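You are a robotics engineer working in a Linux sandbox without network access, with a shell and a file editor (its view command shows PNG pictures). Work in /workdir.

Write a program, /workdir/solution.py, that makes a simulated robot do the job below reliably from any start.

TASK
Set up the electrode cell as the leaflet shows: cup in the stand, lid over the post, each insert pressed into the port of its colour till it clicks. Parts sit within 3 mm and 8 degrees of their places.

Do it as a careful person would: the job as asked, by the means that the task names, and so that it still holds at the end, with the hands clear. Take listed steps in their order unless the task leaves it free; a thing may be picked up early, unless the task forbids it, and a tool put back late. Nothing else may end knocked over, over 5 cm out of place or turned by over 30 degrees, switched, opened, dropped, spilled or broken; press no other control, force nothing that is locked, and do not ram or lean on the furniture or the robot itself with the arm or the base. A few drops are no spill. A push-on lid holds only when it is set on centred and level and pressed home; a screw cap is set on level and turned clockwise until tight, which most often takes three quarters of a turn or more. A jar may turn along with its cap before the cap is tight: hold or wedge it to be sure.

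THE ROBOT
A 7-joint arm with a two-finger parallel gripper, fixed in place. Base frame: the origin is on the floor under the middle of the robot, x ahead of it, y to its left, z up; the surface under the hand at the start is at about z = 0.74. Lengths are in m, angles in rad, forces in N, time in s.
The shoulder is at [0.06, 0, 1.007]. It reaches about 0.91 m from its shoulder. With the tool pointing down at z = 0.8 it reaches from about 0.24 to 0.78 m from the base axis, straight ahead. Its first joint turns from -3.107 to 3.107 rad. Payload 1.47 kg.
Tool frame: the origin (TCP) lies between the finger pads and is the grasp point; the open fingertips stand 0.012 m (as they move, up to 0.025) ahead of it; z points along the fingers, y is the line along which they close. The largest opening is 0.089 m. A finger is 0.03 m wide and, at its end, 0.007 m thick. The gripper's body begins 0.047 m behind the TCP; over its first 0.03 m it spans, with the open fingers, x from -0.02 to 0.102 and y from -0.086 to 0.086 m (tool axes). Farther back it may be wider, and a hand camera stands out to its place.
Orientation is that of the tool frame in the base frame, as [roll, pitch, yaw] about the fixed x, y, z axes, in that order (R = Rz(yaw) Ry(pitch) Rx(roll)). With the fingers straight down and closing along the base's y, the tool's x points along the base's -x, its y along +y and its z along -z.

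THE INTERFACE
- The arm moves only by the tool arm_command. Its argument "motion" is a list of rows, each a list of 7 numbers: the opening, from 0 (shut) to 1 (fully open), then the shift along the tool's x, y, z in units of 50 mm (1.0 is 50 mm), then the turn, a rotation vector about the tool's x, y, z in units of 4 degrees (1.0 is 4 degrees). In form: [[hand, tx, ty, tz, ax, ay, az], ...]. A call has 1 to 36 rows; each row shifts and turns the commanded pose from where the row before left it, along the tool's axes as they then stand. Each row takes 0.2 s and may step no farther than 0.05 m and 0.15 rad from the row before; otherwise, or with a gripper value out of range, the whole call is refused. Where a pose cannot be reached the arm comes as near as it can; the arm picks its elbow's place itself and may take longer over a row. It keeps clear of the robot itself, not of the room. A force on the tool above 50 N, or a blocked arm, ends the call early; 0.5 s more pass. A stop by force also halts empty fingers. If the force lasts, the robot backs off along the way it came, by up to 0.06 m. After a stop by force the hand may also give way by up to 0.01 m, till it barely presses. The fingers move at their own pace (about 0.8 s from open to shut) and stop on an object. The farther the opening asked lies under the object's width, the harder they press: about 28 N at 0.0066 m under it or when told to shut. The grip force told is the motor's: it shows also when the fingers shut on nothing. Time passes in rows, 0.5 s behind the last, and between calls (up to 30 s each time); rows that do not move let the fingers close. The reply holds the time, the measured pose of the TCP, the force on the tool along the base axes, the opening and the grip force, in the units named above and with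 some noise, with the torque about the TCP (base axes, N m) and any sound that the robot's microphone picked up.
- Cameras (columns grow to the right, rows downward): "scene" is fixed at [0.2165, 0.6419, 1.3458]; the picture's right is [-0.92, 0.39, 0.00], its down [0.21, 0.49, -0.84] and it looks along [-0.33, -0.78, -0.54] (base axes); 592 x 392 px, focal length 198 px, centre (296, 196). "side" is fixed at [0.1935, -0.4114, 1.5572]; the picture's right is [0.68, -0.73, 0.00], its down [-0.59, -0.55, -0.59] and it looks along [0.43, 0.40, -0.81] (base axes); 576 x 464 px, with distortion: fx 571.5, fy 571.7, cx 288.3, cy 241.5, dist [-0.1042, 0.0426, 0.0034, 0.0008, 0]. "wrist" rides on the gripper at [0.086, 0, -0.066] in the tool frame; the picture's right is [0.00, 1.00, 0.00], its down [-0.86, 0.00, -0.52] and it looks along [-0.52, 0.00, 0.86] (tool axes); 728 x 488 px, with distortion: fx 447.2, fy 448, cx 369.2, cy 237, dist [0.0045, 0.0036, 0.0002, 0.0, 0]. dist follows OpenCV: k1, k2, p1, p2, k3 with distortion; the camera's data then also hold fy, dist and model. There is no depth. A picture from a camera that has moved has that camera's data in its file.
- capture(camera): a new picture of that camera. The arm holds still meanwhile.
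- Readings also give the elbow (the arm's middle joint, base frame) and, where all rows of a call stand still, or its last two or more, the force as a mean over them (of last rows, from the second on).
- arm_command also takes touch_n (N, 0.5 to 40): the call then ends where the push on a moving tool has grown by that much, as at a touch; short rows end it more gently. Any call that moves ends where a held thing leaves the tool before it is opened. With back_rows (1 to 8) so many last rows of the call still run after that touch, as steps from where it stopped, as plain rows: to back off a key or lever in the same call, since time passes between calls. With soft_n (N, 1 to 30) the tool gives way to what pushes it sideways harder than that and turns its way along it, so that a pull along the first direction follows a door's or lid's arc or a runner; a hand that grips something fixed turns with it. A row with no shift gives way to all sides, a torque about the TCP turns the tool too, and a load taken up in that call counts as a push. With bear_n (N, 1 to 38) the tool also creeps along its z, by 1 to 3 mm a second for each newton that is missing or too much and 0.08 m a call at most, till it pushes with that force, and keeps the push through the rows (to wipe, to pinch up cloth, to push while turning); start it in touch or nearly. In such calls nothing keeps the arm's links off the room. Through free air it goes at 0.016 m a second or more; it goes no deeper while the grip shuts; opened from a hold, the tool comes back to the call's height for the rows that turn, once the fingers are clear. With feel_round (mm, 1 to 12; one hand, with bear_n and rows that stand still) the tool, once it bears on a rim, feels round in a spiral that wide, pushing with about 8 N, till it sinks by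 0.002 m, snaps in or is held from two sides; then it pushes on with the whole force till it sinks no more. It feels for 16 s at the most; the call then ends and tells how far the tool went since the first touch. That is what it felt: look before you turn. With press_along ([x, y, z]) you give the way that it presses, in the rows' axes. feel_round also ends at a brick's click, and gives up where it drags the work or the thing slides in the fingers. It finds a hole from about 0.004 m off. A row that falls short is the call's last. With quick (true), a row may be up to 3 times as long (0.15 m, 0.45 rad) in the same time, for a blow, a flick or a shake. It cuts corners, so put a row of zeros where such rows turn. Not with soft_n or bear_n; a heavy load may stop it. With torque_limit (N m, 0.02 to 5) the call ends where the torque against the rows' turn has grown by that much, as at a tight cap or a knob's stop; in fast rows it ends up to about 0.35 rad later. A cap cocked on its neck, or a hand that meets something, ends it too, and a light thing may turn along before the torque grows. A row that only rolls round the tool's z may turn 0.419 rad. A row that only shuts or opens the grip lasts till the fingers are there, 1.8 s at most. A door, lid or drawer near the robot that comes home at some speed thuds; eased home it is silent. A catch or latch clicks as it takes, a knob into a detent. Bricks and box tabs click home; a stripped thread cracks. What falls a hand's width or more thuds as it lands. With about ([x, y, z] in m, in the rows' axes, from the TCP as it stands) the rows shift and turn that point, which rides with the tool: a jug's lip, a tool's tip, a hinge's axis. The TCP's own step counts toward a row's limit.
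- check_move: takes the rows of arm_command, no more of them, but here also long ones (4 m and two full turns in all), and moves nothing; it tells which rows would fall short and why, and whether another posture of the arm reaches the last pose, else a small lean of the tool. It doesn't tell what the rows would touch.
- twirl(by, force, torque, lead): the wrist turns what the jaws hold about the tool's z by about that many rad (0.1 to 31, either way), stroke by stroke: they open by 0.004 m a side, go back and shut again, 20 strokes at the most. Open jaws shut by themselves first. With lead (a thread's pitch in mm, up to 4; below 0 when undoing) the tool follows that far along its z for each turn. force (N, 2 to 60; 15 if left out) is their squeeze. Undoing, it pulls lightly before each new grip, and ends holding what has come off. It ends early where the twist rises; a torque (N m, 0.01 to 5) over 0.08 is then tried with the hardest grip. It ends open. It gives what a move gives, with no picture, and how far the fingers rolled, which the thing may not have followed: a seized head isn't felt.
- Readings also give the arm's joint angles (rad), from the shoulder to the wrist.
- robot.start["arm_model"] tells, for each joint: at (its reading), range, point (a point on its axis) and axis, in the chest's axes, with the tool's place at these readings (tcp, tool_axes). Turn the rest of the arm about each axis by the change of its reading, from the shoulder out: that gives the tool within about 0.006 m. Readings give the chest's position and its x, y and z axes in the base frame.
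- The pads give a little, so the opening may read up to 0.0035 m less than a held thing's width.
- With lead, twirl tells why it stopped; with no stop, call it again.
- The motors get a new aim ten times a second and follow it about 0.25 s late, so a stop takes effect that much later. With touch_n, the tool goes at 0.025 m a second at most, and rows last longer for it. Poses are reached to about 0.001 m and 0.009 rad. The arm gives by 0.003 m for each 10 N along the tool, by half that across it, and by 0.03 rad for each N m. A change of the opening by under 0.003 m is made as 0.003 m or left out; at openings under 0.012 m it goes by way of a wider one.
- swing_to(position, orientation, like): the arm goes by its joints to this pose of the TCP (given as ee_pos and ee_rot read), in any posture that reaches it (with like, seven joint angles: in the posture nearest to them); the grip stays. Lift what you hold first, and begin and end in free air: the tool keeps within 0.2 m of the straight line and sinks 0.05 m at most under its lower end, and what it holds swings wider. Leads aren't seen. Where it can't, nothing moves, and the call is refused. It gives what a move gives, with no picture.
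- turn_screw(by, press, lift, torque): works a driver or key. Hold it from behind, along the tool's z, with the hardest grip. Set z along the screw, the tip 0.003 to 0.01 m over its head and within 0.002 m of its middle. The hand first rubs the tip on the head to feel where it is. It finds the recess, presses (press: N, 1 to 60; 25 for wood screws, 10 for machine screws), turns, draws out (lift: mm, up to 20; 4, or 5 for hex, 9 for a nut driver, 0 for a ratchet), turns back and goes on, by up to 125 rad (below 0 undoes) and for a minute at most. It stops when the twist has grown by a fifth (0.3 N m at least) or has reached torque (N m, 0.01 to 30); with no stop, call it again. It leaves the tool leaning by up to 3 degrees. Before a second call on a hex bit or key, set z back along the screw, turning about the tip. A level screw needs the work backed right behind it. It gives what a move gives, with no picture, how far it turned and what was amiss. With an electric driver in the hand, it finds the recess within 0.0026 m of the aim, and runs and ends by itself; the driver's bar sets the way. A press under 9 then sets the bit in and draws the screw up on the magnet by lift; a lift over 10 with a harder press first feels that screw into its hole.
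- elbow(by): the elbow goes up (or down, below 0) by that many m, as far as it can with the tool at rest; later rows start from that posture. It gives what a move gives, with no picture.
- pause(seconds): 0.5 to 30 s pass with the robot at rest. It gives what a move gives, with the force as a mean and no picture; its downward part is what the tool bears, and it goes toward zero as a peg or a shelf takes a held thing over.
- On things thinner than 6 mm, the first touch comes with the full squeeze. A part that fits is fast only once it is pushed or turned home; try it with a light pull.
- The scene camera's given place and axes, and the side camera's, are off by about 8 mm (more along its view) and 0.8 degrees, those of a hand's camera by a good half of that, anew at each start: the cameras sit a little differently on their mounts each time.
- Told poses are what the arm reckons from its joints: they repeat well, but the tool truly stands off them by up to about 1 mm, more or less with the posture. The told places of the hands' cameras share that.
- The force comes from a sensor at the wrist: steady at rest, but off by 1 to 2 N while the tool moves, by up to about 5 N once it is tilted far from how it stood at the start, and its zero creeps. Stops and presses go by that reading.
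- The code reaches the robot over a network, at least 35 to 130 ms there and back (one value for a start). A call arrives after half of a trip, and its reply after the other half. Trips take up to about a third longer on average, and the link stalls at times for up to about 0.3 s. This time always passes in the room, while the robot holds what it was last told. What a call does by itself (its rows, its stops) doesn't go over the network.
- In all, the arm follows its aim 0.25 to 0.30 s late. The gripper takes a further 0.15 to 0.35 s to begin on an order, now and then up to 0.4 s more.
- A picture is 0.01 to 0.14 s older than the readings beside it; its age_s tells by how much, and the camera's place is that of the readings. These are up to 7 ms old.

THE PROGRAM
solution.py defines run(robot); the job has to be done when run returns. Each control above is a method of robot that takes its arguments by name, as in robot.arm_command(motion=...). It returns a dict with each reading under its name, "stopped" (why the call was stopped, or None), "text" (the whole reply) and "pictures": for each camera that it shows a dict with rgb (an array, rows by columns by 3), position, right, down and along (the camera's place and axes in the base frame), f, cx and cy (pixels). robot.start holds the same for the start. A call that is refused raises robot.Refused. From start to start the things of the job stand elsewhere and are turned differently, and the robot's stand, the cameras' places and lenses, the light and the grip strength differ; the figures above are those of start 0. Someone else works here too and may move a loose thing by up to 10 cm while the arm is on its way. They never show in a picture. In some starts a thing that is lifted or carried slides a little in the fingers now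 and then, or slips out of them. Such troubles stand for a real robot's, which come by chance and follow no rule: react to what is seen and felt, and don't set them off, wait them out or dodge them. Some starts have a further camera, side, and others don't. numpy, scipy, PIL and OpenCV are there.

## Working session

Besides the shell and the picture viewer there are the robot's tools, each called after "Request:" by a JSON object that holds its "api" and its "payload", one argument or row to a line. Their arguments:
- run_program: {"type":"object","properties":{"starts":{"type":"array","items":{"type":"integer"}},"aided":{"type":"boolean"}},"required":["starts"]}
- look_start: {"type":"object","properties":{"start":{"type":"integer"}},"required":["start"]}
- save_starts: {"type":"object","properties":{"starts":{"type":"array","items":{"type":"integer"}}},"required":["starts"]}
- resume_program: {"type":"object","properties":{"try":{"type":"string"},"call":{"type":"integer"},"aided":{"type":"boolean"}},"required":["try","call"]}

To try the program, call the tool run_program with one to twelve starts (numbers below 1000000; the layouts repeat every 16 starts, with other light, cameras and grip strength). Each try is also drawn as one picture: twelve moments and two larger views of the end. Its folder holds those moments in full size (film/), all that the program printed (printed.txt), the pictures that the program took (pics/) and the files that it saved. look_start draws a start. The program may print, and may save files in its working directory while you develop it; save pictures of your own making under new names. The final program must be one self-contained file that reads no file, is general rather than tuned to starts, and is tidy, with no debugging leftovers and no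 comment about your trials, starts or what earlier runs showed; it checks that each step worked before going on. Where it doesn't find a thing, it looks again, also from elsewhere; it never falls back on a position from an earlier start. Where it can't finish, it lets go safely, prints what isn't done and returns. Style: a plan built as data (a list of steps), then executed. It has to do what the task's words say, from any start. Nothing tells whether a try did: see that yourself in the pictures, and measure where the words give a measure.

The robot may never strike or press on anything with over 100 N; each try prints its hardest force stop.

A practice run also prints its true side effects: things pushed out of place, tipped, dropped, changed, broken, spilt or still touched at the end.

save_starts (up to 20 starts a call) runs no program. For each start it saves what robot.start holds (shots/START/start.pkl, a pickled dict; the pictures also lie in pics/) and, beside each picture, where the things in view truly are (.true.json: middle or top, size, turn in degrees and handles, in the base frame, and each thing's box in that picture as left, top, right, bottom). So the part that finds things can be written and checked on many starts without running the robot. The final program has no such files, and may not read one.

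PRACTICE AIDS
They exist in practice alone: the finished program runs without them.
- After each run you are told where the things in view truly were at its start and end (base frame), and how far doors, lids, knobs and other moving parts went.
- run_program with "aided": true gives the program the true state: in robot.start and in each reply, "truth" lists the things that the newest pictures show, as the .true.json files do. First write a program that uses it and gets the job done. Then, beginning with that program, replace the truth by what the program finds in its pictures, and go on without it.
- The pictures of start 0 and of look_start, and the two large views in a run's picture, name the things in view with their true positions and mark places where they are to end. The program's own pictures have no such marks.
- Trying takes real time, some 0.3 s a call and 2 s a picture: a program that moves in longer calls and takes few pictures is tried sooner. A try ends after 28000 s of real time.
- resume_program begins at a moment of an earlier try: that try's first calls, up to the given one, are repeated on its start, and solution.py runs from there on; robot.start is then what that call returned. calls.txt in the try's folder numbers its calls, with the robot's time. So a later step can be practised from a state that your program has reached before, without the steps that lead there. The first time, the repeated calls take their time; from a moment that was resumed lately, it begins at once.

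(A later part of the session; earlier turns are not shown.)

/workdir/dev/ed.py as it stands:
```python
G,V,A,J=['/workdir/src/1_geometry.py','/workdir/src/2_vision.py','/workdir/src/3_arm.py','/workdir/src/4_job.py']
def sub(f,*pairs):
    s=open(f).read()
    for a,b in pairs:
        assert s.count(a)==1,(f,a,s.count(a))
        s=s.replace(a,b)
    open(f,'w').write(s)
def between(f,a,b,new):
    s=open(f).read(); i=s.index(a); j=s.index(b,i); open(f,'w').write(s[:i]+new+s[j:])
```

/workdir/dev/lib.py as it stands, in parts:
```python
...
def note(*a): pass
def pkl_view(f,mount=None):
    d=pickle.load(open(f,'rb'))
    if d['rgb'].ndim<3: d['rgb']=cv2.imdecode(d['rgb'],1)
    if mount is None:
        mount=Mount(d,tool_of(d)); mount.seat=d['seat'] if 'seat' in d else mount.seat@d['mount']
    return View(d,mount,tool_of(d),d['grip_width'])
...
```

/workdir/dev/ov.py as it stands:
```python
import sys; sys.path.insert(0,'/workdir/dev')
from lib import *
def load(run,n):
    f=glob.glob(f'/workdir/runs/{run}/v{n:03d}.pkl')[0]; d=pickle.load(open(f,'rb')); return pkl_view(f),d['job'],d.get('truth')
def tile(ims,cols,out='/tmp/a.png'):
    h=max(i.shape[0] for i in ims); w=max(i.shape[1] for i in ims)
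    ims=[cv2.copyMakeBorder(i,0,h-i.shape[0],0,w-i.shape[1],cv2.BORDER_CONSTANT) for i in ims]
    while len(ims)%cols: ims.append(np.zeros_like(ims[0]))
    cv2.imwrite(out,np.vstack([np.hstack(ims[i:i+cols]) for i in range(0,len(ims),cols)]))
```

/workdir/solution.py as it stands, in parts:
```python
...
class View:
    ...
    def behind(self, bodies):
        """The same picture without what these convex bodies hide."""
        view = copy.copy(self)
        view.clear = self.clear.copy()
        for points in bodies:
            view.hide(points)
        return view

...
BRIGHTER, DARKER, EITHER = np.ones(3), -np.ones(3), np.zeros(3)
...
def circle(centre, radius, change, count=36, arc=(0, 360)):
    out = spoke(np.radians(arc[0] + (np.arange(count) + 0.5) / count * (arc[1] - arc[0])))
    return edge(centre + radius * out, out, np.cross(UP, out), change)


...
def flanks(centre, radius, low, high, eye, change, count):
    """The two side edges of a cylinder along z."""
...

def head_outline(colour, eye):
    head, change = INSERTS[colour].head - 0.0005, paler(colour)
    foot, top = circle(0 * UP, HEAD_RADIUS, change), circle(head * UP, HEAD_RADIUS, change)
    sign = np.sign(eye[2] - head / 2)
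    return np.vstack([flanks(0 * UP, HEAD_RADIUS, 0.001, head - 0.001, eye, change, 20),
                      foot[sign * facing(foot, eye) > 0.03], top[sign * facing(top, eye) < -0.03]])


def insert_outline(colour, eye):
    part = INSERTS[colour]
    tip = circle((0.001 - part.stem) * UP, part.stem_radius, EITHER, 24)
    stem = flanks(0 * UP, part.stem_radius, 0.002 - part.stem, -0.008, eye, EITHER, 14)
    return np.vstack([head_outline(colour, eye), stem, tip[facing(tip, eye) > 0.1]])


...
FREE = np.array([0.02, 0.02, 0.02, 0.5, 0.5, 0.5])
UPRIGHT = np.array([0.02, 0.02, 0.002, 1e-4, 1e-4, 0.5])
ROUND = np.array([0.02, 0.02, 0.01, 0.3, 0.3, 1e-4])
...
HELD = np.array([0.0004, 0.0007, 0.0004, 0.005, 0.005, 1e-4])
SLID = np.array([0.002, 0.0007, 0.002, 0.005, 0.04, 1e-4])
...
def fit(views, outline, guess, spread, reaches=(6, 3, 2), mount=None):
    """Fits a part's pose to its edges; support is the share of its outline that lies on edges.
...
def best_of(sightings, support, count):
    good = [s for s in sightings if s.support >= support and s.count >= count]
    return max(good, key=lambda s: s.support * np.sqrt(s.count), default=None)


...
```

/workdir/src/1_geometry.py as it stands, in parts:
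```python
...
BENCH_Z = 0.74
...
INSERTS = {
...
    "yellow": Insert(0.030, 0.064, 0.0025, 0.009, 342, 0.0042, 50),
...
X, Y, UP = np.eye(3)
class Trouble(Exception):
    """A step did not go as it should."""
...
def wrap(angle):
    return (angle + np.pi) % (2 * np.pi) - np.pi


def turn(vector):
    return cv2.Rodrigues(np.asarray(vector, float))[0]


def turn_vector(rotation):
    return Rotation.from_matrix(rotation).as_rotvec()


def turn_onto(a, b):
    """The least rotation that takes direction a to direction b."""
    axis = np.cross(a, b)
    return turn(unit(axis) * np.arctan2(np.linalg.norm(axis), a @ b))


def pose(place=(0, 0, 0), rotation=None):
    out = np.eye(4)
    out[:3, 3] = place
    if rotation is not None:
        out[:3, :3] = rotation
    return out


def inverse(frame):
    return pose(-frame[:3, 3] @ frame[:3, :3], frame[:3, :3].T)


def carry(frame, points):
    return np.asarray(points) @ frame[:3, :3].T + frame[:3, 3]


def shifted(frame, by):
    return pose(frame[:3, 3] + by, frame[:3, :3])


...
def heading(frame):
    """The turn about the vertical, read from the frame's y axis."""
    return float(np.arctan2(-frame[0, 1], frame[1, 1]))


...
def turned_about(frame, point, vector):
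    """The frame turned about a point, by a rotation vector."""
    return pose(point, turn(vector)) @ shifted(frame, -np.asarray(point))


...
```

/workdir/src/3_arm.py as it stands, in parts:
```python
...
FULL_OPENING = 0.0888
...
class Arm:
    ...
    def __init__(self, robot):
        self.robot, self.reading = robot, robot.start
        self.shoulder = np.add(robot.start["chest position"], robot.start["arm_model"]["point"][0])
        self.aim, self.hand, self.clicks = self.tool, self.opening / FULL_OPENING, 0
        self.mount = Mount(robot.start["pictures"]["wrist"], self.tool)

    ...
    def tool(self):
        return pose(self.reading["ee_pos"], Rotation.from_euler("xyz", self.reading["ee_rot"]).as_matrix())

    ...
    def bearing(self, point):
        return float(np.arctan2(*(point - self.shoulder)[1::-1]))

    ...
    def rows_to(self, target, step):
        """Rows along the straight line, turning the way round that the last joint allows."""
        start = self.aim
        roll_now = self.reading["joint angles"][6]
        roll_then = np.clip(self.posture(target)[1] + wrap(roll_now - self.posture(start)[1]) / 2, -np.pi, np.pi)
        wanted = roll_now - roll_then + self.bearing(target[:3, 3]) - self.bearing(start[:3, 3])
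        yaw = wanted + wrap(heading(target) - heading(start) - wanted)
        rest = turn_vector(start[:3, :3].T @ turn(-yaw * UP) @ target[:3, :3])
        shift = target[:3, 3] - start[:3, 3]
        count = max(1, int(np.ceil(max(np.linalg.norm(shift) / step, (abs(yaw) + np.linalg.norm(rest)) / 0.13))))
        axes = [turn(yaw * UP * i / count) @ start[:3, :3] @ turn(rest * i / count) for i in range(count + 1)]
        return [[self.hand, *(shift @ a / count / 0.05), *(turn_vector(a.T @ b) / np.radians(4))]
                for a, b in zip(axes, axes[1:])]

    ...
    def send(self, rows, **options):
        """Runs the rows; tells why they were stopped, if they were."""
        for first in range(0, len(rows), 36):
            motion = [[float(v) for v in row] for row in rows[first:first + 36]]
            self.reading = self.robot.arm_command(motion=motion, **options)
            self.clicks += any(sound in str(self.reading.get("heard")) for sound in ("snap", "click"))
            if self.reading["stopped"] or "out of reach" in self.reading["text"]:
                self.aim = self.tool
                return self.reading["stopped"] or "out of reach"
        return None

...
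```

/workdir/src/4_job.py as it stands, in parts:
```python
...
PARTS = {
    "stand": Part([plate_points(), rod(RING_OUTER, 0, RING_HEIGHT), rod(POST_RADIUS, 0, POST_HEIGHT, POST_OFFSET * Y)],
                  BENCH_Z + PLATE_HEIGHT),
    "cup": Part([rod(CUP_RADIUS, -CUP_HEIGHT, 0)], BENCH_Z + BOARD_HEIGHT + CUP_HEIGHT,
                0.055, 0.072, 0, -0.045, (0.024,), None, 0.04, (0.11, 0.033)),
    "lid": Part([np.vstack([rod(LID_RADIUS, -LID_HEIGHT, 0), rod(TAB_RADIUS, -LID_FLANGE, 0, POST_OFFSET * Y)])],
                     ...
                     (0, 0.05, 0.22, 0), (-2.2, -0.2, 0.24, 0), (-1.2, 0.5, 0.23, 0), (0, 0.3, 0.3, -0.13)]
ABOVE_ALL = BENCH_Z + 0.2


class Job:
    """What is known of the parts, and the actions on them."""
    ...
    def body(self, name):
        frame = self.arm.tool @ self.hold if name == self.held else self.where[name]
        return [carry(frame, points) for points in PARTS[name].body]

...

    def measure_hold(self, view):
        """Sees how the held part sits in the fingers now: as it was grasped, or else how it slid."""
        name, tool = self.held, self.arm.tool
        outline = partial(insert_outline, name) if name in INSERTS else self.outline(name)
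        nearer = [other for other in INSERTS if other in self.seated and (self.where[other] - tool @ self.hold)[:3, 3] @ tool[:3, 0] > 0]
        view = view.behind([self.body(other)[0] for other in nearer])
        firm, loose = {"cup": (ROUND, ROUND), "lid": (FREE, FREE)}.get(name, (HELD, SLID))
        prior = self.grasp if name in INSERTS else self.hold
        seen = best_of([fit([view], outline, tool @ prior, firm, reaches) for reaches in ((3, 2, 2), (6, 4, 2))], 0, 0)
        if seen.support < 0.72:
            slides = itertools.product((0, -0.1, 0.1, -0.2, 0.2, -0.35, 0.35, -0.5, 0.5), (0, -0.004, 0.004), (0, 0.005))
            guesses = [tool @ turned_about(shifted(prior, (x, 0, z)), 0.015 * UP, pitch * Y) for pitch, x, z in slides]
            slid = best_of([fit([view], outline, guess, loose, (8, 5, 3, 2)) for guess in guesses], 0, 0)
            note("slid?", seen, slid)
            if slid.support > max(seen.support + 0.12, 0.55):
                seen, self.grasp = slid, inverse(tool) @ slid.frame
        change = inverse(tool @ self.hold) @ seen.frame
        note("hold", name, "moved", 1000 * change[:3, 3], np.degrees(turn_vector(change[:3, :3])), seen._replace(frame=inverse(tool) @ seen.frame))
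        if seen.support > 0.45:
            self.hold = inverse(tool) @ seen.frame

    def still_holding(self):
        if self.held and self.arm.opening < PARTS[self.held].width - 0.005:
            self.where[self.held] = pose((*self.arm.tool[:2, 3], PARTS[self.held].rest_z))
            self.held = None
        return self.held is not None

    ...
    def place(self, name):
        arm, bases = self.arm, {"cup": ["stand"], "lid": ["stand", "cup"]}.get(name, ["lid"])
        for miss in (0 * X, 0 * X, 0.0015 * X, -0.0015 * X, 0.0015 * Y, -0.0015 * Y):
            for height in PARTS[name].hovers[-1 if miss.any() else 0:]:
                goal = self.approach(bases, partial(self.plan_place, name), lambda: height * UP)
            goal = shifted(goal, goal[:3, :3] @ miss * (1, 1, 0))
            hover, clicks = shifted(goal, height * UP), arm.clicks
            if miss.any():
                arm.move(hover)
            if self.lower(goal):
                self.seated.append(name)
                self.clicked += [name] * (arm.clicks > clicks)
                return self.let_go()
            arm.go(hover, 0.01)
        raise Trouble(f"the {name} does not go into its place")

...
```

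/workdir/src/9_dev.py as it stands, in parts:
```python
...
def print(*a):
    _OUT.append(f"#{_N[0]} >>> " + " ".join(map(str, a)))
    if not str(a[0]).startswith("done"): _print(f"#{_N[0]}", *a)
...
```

```bash
cd /workdir; grep -h 'approach' runs/00[89]*/notes.txt | awk '{gsub(/[()]/,""); n=NF; x=$(n-3); y=$(n-2); if (x*x+y*y>400) print}' | head; PYTHONPATH=dev python3 - <<'E'
from ed import *
between(A,'        wanted = roll_now','        return [[self.hand','''        wanted = roll_then - roll_now + self.bearing(start[:3, 3]) - self.bearing(target[:3, 3])
        swing = turn_vector(turn_onto(start[:3, 2], target[:3, 2]))
        roll = wanted + wrap(heading(inverse(pose(rotation=turn(swing)) @ start) @ target) - wanted)
        shift = target[:3, 3] - start[:3, 3]
        count = max(1, int(np.ceil(max(np.linalg.norm(shift) / step, np.hypot(roll, np.linalg.norm(swing)) / 0.13))))
        axes = [turn(swing * i / count) @ start[:3, :3] @ turn(roll * UP * i / count) for i in range(count + 1)]
''')
sub(A,('self.aim, self.hand, self.clicks = self.tool, self.opening / FULL_OPENING, 0','self.aim, self.hand, self.clicks = self.tool, 1.0, 0'),
('''            self.reading = self.robot.arm_command(motion=motion, **options)
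''','''            try:
                self.reading = self.robot.arm_command(motion=motion, **options)
            except self.robot.Refused as refusal:
                raise Trouble(f"a move was refused: {refusal}") from refusal
'''))
sub(V,('''def head_outline(colour, eye):''','''def head_outline(colour, eye, flank_points=20):'''),('eye, change, 20),','eye, change, flank_points),'),
('''    tip = circle((0.001 - part.stem) * UP, part.stem_radius, EITHER, 24)
    stem = flanks(0 * UP, part.stem_radius, 0.002 - part.stem, -0.008, eye, EITHER, 14)
    return np.vstack([head_outline(colour, eye), stem,''','''    tip = circle((0.001 - part.stem) * UP, part.stem_radius, EITHER, 36)
    stem = flanks(0 * UP, part.stem_radius, 0.002 - part.stem, -0.008, eye, EITHER, 7)
    return np.vstack([head_outline(colour, eye, 7), stem,'''))
E
cd dev; cat > t_hold.py <<'E'
from ov import *
np.set_printoptions(suppress=True,linewidth=200,precision=2)
from collections import defaultdict
S=defaultdict(list); rng=np.random.default_rng(0)
class R: start=pickle.load(open('/workdir/shots/12/start.pkl','rb'))
for run in sorted(os.path.basename(r) for r in glob.glob('/workdir/runs/'+sys.argv[1])):
    first={}
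    for f in sorted(glob.glob(f'/workdir/runs/{run}/v*.pkl')):
        n=int(f[-7:-4]); d=pickle.load(open(f,'rb')); j=d['job']; c=j['held']
        if c not in INSERTS: continue
        first.setdefault(c,[j['grasp'],0]); first[c][1]+=1
        if first[c][1]!=2: continue
        v=pkl_view(f); job=Job(R); vars(job).update(j); job.arm.reading=dict(ee_pos=d['ee_pos'],ee_rot=d['ee_rot'],grip_width=d['grip_width']); job.arm.mount=v.mount
        g=first[c][0]; tip=lambda h:carry(h,-INSERTS[c].stem*UP)
        s=best_of([fit([v],partial(insert_outline,c),v.tool@g,HELD,r) for r in ((3,2,2),(6,4,2))],0,0); S[c,'support'].append(s.support)
        job.grasp=job.hold=g; job.measure_hold(v); ref=job.hold; S[c,'none'].append(1e3*np.linalg.norm(tip(ref)-tip(g)))
        for kind in ('axial','mixed'):
            dz=rng.uniform(.001,.009); wrong=shifted(g,dz*g[:3,2])
            if kind=='mixed': wrong=turned_about(shifted(wrong,rng.normal(0,.001)*X),.015*UP,rng.normal(0,.12)*Y)
            job.grasp=job.hold=wrong; job.measure_hold(v); e=(tip(job.hold)-tip(ref))@ref[:3,:3]*1e3
            S[c,kind].append(np.hypot(*e[:2]))
for k in sorted(S): print(k,np.percentile(S[k],[0,10,50,75,90,100]))
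E
time OMP_NUM_THREADS=1 python3 t_hold.py '00[89]*'
```

```text
#75 approach ['lid'] -21.14 -20.27 -3.26 80.137
#50 approach ['cup'] 44.73 -50.69 -4.60 15.718
#89 approach ['lid'] -19.35 5.13 -0.06 87.840
#55 approach ['stand'] 36.51 -4.15 -199.37 17.227
#52 approach ['cup'] 27.88 -11.27 -1.17 7.081
('black', 'axial') [0.02 0.05 0.25 0.35 0.62 0.91]
('black', 'mixed') [0.04 0.05 0.19 0.33 0.53 0.96]
('black', 'none') [0.36 0.38 0.67 0.77 0.82 1.55]
('black', 'support') [0.82 0.84 0.89 0.93 0.95 0.98]
('blue', 'axial') [0.01 0.03 0.13 0.46 1.78 5.36]
('blue', 'mixed') [0.01 0.02 0.14 0.72 1.08 5.39]
('blue', 'none') [0.21 0.35 0.71 0.89 1.21 1.31]
('blue', 'support') [0.67 0.77 0.84 0.87 0.9  0.94]
('green', 'axial') [0.04 0.05 0.14 0.26 0.39 0.86]
('green', 'mixed') [0.02 0.05 0.14 0.26 0.55 5.82]
('green', 'none') [0.14 0.3  0.62 0.87 1.15 1.54]
('green', 'support') [0.56 0.63 0.83 0.88 0.9  0.92]
('red', 'axial') [0.02 0.03 0.15 1.03 2.44 2.66]
('red', 'mixed') [0.   0.01 0.12 1.64 2.7  3.69]
('red', 'none') [0.2  0.34 0.55 0.69 0.8  2.15]
('red', 'support') [0.8  0.84 0.87 0.9  0.91 0.95]
('yellow', 'axial') [0.04 0.07 0.18 2.01 3.91 4.94]
('yellow', 'mixed') [0.03 0.04 0.3  3.13 3.86 6.08]
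('yellow', 'none') [0.3  0.36 0.52 0.72 0.78 1.4 ]
('yellow', 'support') [0.79 0.83 0.87 0.9  0.9  0.93]
real	2m18.614s
user	2m17.459s
sys	0m0.347s
```

```bash
cd /workdir; PYTHONPATH=dev python3 - <<'E'
from ed import *
between(J,'    def measure_hold','    def still_holding','''    def measure_hold(self, view):
        """Sees how the held part sits in the fingers now: as it was grasped, slid down, or else swung too."""
        name, tool = self.held, self.arm.tool
        if name in INSERTS:
            ahead = [other for other in self.seated[2:] if (self.where[other] - tool @ self.hold)[:3, 3] @ tool[:3, 0] > 0]
            view = view.behind([self.body(other)[0] for other in ahead])
        outline = partial(insert_outline, name) if name in INSERTS else self.outline(name)
        firm, loose = {"cup": (ROUND, ROUND), "lid": (FREE, FREE)}.get(name, (HELD, SLID))
        grasped = tool @ self.grasp
        seen = fit([view], outline, grasped, firm, (4, 2, 2))
        slid = [shifted(grasped, -fall * UP) for fall in np.arange(-0.006, 0.018, 0.0015)]
        swung = [turned_about(guess, carry(tool, 0.015 * UP), pitch * tool[:3, 1])
                 for guess in slid[4::3] for pitch in np.arange(-0.5, 0.51, 0.05)]
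        for guesses, spread, reaches, enough in ((slid, firm, (3, 2, 2), 0.8), (swung, loose, (7, 4, 2), 0.6)):
            if seen.support < enough:
                other = max((fit([view], outline, guess, spread, reaches) for guess in guesses), key=lambda s: s.support)
                note("slid?", seen, other)
                if other.support > max(seen.support + 0.1, 0.55):
                    seen, self.grasp = other, inverse(tool) @ other.frame
        change = inverse(tool @ self.hold) @ seen.frame
        note("hold", name, "moved", 1000 * change[:3, 3], np.degrees(turn_vector(change[:3, :3])), seen._replace(frame=inverse(tool) @ seen.frame))
        if seen.support > 0.45:
            self.hold = inverse(tool) @ seen.frame

''')
sub(J,('        for miss in (0 * X, 0 * X, 0.0015 * X, -0.0015 * X, 0.0015 * Y, -0.0015 * Y):','        for miss in SECOND_TRIES:'),
('ABOVE_ALL = BENCH_Z + 0.2\n','''ABOVE_ALL = BENCH_Z + 0.2
# Where a part is tried when it does not go in, in the tool's axes; the camera judges x least well.
SECOND_TRIES = [0 * X, 0 * X, 0.002 * X, -0.002 * X, 0.0015 * Y, -0.0015 * Y, 0.004 * X, -0.004 * X]
'''))
E
grep -l '#55 approach ..stand.. .36.5' runs/00[89]*/notes.txt | xargs grep -E '^#(4[0-9]|5[0-9]) ' | cut -c1-200; cd dev; sed -i 's/wrong=shifted(g,dz\*g\[:3,2\])/wrong=shifted(g,dz*g[:3,2])/' t_hold.py;  time OMP_NUM_THREADS=1 python3 t_hold.py '00[89]*'
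```

```text
#44 hold cup moved (0.014 -0.27 -0.18) (0.24 0.06 0.000) [2.3 -0.3 -1.1] h-0.0 z[0.148 -0.004] s0.99/96
#48 hold cup moved (-0.020 0.007 0.013) (-0.050 0.013 -0.000) [2.3 -0.3 -1.1] h-0.0 z[0.148 -0.003] s1.00/96
#48 track stand [600.0 16.5 762.4] h-91.2 z[0.000 -0.000] s0.84/239 [600.0 16.5 762.4] h-91.2 z[0.000 -0.000] s0.84/239
#48 approach ['stand'] (0.97 -0.05 -0.67) 0.139
#51 hold cup moved (0.048 -0.010 -0.07) (-0.029 -0.06 0.000) [2.2 -0.3 -1.0] h-0.0 z[0.149 -0.003] s1.00/96
#51 track stand [600.0 16.6 762.9] h-91.2 z[0.000 -0.000] s0.45/228 [600.0 16.6 762.8] h-91.2 z[0.000 -0.000] s0.47/228
#51 search stand None
#55 track stand [598.9 17.0 762.8] h-91.2 z[-0.000 -0.000] s0.94/204 [598.9 17.0 762.8] h-91.2 z[-0.000 -0.000] s0.94/204
#55 approach ['stand'] (36.51 -4.15 -199.37) 17.227
#58 hold cup moved (0.019 -0.027 -0.030) (0.036 -0.028 0.000) [2.2 -0.3 -1.0] h-0.0 z[0.150 -0.003] s1.00/96
#58 track stand [598.9 17.0 761.0] h-91.1 z[-0.000 -0.000] s0.69/230 [599.9 16.9 762.2] h-91.1 z[0.000 0.000] s0.58/231
#58 search stand [598.9 17.0 761.0] h-91.1 z[-0.000 -0.000] s0.69/230
#58 approach ['stand'] (-0.23 0.36 -2.22) 0.340
('black', 'axial') [0.02 0.08 0.33 0.4  0.58 0.76]
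('black', 'mixed') [ 0.04  0.07  0.57  1.23  1.83 11.86]
('black', 'none') [0.36 0.38 0.69 0.77 0.83 1.56]
('black', 'support') [0.82 0.84 0.89 0.93 0.95 0.98]
('blue', 'axial') [0.01 0.03 0.13 0.25 0.33 0.38]
('blue', 'mixed') [ 0.02  0.03  1.62  6.    9.93 12.91]
('blue', 'none') [0.16 0.35 0.7  0.92 1.2  1.71]
('blue', 'support') [0.67 0.77 0.84 0.87 0.9  0.94]
('green', 'axial') [0.01 0.02 0.05 0.13 0.24 0.62]
('green', 'mixed') [ 0.02  0.08  0.41  4.26  8.65 10.47]
('green', 'none') [0.15 0.29 0.53 0.86 1.33 1.75]
('green', 'support') [0.56 0.63 0.83 0.88 0.9  0.92]
('red', 'axial') [0.01 0.03 0.09 0.17 0.22 0.65]
('red', 'mixed') [0.03 0.04 0.51 2.66 6.18 9.61]
('red', 'none') [0.2  0.32 0.55 0.68 0.8  2.18]
('red', 'support') [0.8  0.84 0.87 0.9  0.91 0.95]
('yellow', 'axial') [0.01 0.05 0.15 0.22 0.37 0.47]
('yellow', 'mixed') [ 0.01  0.05  1.86  3.99 10.26 21.77]
('yellow', 'none') [0.31 0.38 0.53 0.71 0.81 1.77]
('yellow', 'support') [0.79 0.83 0.87 0.9  0.9  0.93]
real	1m14.573s
user	1m14.180s
sys	0m0.224s
```

```bash
cd /workdir; PYTHONPATH=dev python3 - <<'E'
from ed import *
sub(J,('''        for guesses, spread, reaches, enough in ((slid, firm, (3, 2, 2), 0.8), (swung, loose, (7, 4, 2), 0.6)):
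            if seen.support < enough:''','''        for guesses, spread, reaches in ((slid, firm, (3, 2, 2)), (swung, loose, (7, 4, 2))):
            if seen.support < 0.8:'''),('if other.support > max(seen.support + 0.1, 0.55):','if other.support > max(seen.support + 0.12, 0.6):'))
E
cd dev; (OMP_NUM_THREADS=1 python3 t_hold.py '00[89]*' | grep -v support > /tmp/o1) & cat > /tmp/t.py <<'E'
import sys; sys.path.insert(0,'/workdir/dev')
from ov import *
np.set_printoptions(suppress=True,linewidth=200,precision=1)
for run in sorted(os.path.basename(r) for r in glob.glob('/workdir/runs/00[89]*')):
    out=[];ref=None
    for f in sorted(glob.glob(f'/workdir/runs/{run}/v0[4-9]*.pkl')):
        d=pickle.load(open(f,'rb')); j=d['job']
        if j['held']!='cup' or np.linalg.norm(np.array(d['ee_pos'][:2])-j['where']['stand'][:2,3])>.02: continue
        v=pkl_view(f); m=v.behind([carry(v.tool@j['hold'],PARTS['cup'].body[0])])
        a=fit([v],stand_outline,j['where']['stand'],UPRIGHT,(3,2,2)); b=fit([m],stand_outline,j['where']['stand'],UPRIGHT,(3,2,2))
        ref=a.frame if ref is None else ref
        out.append(f"{a.support:.2f}/{a.count}{(a.frame-ref)[:3,3]*1e3} {b.support:.2f}/{b.count}{(b.frame-ref)[:3,3]*1e3}")
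    print(run[4:],' | '.join(out[:2]))
E
OMP_NUM_THREADS=1 python3 /tmp/t.py; wait; cat /tmp/o1
```

```text
start0 0.92/246[0. 0. 0.] 1.00/164[ 0.1 -0.  -0. ] | 0.71/247[-0.1  0.  -0.2] 0.91/138[-0.   0.  -0.2]
start1 0.88/242[0. 0. 0.] 0.89/183[0.  0.  0.1] | 0.66/246[-0.2 -0.3  0.4] 0.80/160[-0.2 -0.3  0.4]
start10 0.87/217[0. 0. 0.] 0.86/118[-0.   0.  -0.1] | 0.71/205[-0.   0.1 -0.1] 0.91/114[-0.1  0.2 -0.6]
start11 0.93/235[0. 0. 0.] 0.94/175[0.  0.  0.1] | 0.73/242[-0.   0.4 -0.3] 0.84/154[-0.   0.4 -0.2]
start14 0.91/226[0. 0. 0.] 0.87/103[-0.1  0.   0.7] | 0.69/204[-0.2  0.2 -0.1] 0.86/101[-0.2  0.2  0.2]
start2 0.88/239[0. 0. 0.] 0.87/184[0.  0.  0.1] | 0.76/246[ 0.3  0.2 -0.2] 0.84/160[ 0.3  0.3 -0.2]
start4 0.90/239[0. 0. 0.] 0.89/184[0. 0. 0.] | 0.73/246[ 0.5  0.  -0.1] 0.84/161[ 0.5  0.  -0.2]
start5 0.77/241[0. 0. 0.] 0.75/171[-0.  0.  0.] | 0.75/236[-0.5  0.2 -0.7] 0.87/149[-0.5  0.2 -0.8]
start6 0.94/244[0. 0. 0.] 1.00/159[0.1 0.  0.1] | 0.81/246[-0.  -0.  -0.1] 0.86/137[ 0.1  0.1 -0.2]
start7 0.67/240[0. 0. 0.] 0.78/136[ 0.5 -0.   0.2] | 0.89/241[-0.4  0.1 -1. ] 1.00/139[-0.4  0.2 -0.9]
start8 0.91/245[0. 0. 0.] 1.00/162[ 0.  -0.   0.1] | 0.74/243[-0.7 -0.3 -0.7] 0.91/137[-0.7 -0.3 -0.7]
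start9 0.84/239[0. 0. 0.] 0.85/162[ 0.1  0.  -0.4] | 0.45/228[0.1 0.1 0.4] 0.76/147[ 0.1  0.1 -1.2]
start12 0.82/242[0. 0. 0.] 0.75/173[ 0.1  0.1 -0. ] | 0.72/238[-0.6 -0.2 -0.7] 0.84/150[-0.6 -0.2 -0.6]
start13 
start15 0.82/242[0. 0. 0.] 0.73/172[0.1 0.4 0. ] | 0.70/244[ 0.  -0.4 -0.8] 0.85/159[ 0.1 -0.4 -0.8]
start16 0.85/244[0. 0. 0.] 1.00/160[ 0.1 -0.   0. ] | 0.71/247[ 0.6  0.1 -0.3] 0.91/138[ 0.6  0.1 -0.3]
start17 0.87/232[0. 0. 0.] 0.83/166[ 0.1 -0.   0.3] | 0.69/238[-0.2  0.1 -0.2] 0.84/150[-0.2  0.1 -0.3]
start18 0.86/237[0. 0. 0.] 0.87/177[ 0.  -0.   0.1] | 0.80/246[ 0.3  0.3 -0.2] 0.88/159[ 0.4  0.3 -0.2]
start19 0.93/238[0. 0. 0.] 1.00/149[0.  0.  0.1] | 0.78/245[ 0.3 -0.1 -0.1] 0.96/134[ 0.3 -0.1 -0.2]
start20 0.90/237[0. 0. 0.] 0.88/179[0. 0. 0.] | 0.77/243[-0.  -0.1  0.1] 0.85/158[-0.  -0.1  0.1]
start21 0.81/234[0. 0. 0.] 0.93/148[ 0.1  0.  -0.3] | 0.65/226[ 0.  -0.1 -0.9] 0.78/145[ 0.4 -0.  -1.3]
start22 0.89/246[0. 0. 0.] 1.00/166[0.1 0.1 0.3] | 0.71/246[-0.2  0.1 -0.1] 0.88/139[-0.1  0.1 -0.3]
start23 0.80/240[0. 0. 0.] 0.62/135[0.4 0.  0.1] | 0.70/240[-0.7  0.1 -0.4] 0.94/125[-0.7  0.2 -0.4]
start3 0.94/245[0. 0. 0.] 1.00/156[0.1 0.1 0.1] | 0.74/243[0.4 0.2 0.1] 0.92/133[0.4 0.2 0.1]
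('black', 'axial') [0.02 0.08 0.33 0.4  0.58 0.76]
('black', 'mixed') [ 0.01  0.04  0.2   0.4   0.66 11.86]
('black', 'none') [0.36 0.38 0.69 0.77 0.83 1.56]
('blue', 'axial') [0.01 0.03 0.13 0.25 0.33 0.38]
('blue', 'mixed') [0.01 0.03 0.11 0.66 1.5  5.49]
('blue', 'none') [0.16 0.35 0.7  0.92 1.2  1.71]
('green', 'axial') [0.01 0.02 0.07 0.14 0.37 0.62]
('green', 'mixed') [0.01 0.04 0.2  0.31 0.41 3.89]
('green', 'none') [0.15 0.29 0.53 0.96 1.49 4.33]
('red', 'axial') [0.01 0.03 0.09 0.17 0.22 0.35]
('red', 'mixed') [0.02 0.03 0.09 0.49 2.5  4.12]
('red', 'none') [0.2  0.32 0.55 0.68 0.8  2.18]
('yellow', 'axial') [0.01 0.05 0.15 0.24 0.43 1.78]
('yellow', 'mixed') [0.01 0.04 0.54 3.12 3.61 5.5 ]
('yellow', 'none') [0.31 0.38 0.53 0.71 0.81 4.33]
```

```bash
cd /workdir; ls; ls src dev; wc -l src/*; cat src/1_geometry.py
```

```text
__pycache__
dev
old
pics
runs
shots
solution.py
src
start0
dev:
a.png
b.png
base.py
build.sh
c.png
ed.py
g_lid.py
g_rk.py
g_st.py
g_st2.py
lib.py
m0.npy
m_scene.png
m_side.png
m_wrist.png
mont.py
ov.py
show.py
stats.py
t1.py
t_black.py
t_calsim.py
t_dims.py
t_find.py
t_hand.py
t_hold.py
t_plan.py
t_post.py
t_stand.py
vis0.py

src:
1_geometry.py
2_vision.py
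3_arm.py
4_job.py
9_dev.py
  162 src/1_geometry.py
  384 src/2_vision.py
  170 src/3_arm.py
  483 src/4_job.py
   48 src/9_dev.py
 1247 total
"""Sets up the electrode cell: cup in the stand, lid over the post, five inserts in their ports.

All seeing is done with the wrist camera: outlines of the known parts are fitted to the edges
in its pictures. Poses are 4x4 matrices in the base frame; lengths are in m.
"""
import copy
import itertools
from collections import namedtuple
from functools import partial

import cv2
import numpy as np
from scipy.spatial.transform import Rotation

# ---------------------------------------------------------------- the parts

BENCH_Z = 0.74
BOARD_HEIGHT = 0.008

# Stand: origin in the middle of the ring's floor, y toward the post.
PLATE_HALF, PLATE_SHIFT, PLATE_HEIGHT = 0.0593, 0.005, 0.022
RING_OUTER, RING_INNER, RING_HEIGHT = 0.0348, 0.02825, 0.0201
POST_OFFSET, POST_RADIUS, POST_HEIGHT = 0.043, 0.0038, 0.092

# Cup: origin in the middle of the rim.
CUP_RADIUS, CUP_BORE, CUP_HEIGHT = 0.0276, 0.0249, 0.070

# Lid: origin on the top face amid the ports, y toward the hole for the post.
LID_RADIUS, TAB_RADIUS, LID_HEIGHT, LID_FLANGE = 0.029, 0.011, 0.019, 0.0118
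PORT_CIRCLE, PORT_RADIUS = 0.0155, 0.0083

# Inserts: origin under the head, where it rests on the rack or the lid.
HEAD_RADIUS = 0.0064
RACK_HEIGHT = 0.0755
Insert = namedtuple("Insert", "head stem stem_radius pin port_angle port_bore hue")
INSERTS = {
    "black": Insert(0.016, 0.0153, 0.0040, 0.000, 270, 0.0056, None),
    "yellow": Insert(0.030, 0.064, 0.0025, 0.009, 342, 0.0042, 50),
    "red": Insert(0.044, 0.060, 0.00295, 0.009, 198, 0.0046, 0),
    "blue": Insert(0.058, 0.060, 0.00295, 0.009, 54, 0.0046, 224),
    "green": Insert(0.072, 0.060, 0.0031, 0.009, 126, 0.0048, 135),
}
COLOURS = [name for name, part in INSERTS.items() if part.hue is not None]

# ---------------------------------------------------------------- geometry

X, Y, UP = np.eye(3)


class Trouble(Exception):
    """A step did not go as it should."""


def unit(v):
    return v / (np.linalg.norm(v, axis=-1, keepdims=True) + 1e-12)


def wrap(angle):
    return (angle + np.pi) % (2 * np.pi) - np.pi


def turn(vector):
    return cv2.Rodrigues(np.asarray(vector, float))[0]


def turn_vector(rotation):
    return Rotation.from_matrix(rotation).as_rotvec()


def turn_onto(a, b):
    """The least rotation that takes direction a to direction b."""
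    axis = np.cross(a, b)
    return turn(unit(axis) * np.arctan2(np.linalg.norm(axis), a @ b))


def pose(place=(0, 0, 0), rotation=None):
    out = np.eye(4)
    out[:3, 3] = place
    if rotation is not None:
        out[:3, :3] = rotation
    return out


def inverse(frame):
    return pose(-frame[:3, 3] @ frame[:3, :3], frame[:3, :3].T)


def carry(frame, points):
    return np.asarray(points) @ frame[:3, :3].T + frame[:3, 3]


def shifted(frame, by):
    return pose(frame[:3, 3] + by, frame[:3, :3])


def nudged(frame, change):
    """The frame shifted by change[:3] and turned about its origin by change[3:]."""
    return pose(frame[:3, 3] + change[:3], turn(change[3:]) @ frame[:3, :3])


def halfway(a, b):
    return nudged(a, np.concatenate([(b - a)[:3, 3], turn_vector(b[:3, :3] @ a[:3, :3].T)]) / 2)


def distance(a, b):
    return float(np.linalg.norm(a[:3, 3] - b[:3, 3]))


def angle_between(a, b):
    return float(np.linalg.norm(turn_vector(a[:3, :3].T @ b[:3, :3])))


def tilt(frame):
    return float(np.arccos(np.clip(frame[2, 2], -1, 1)))


def heading(frame):
    """The turn about the vertical, read from the frame's y axis."""
    return float(np.arctan2(-frame[0, 1], frame[1, 1]))


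def spun(angle):
    return pose(rotation=turn(angle * UP))


def turned_about(frame, point, vector):
    """The frame turned about a point, by a rotation vector."""
    return pose(point, turn(vector)) @ shifted(frame, -np.asarray(point))


def spoke(angle):
    angle = np.asarray(angle, float)
    return np.stack([np.cos(angle), np.sin(angle), np.zeros_like(angle)], -1)


def box(xs, ys, zs):
    return np.array(list(itertools.product(xs, ys, zs)))


def rod(radius, low, high, centre=(0, 0, 0)):
    """Points on a cylinder along z."""
    rim = radius * spoke(np.linspace(0, 2 * np.pi, 8 + int(600 * radius), endpoint=False)) + centre
    return np.vstack([rim + z * UP for z in np.linspace(low, high, 2 + int((high - low) / 0.012))])


def port(colour):
    return pose(PORT_CIRCLE * spoke(np.radians(INSERTS[colour].port_angle)))


def fingertip(opening):
    """How far the fingertips stand ahead of the TCP; they swing on 55 mm links."""
    return np.sqrt(0.055 ** 2 - (opening / 2 - 0.009) ** 2) - 0.030


def finger_boxes(opening):
    """The fingers' pads, backs and knuckles as boxes in the tool frame: (x, y, z) ranges."""
    tip, inner = fingertip(opening), opening / 2
    parts = [(0.0155, 0.007, tip - 0.014, tip), (0.0155, 0.012, tip - 0.040, tip - 0.014),
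             (0.0185, 0.024, tip - 0.060, tip - 0.036)]
    return [((-half, half), tuple(sorted((side * inner, side * (inner + thick)))), (back, front))
            for side in (-1, 1) for half, thick, back, front in parts]
```

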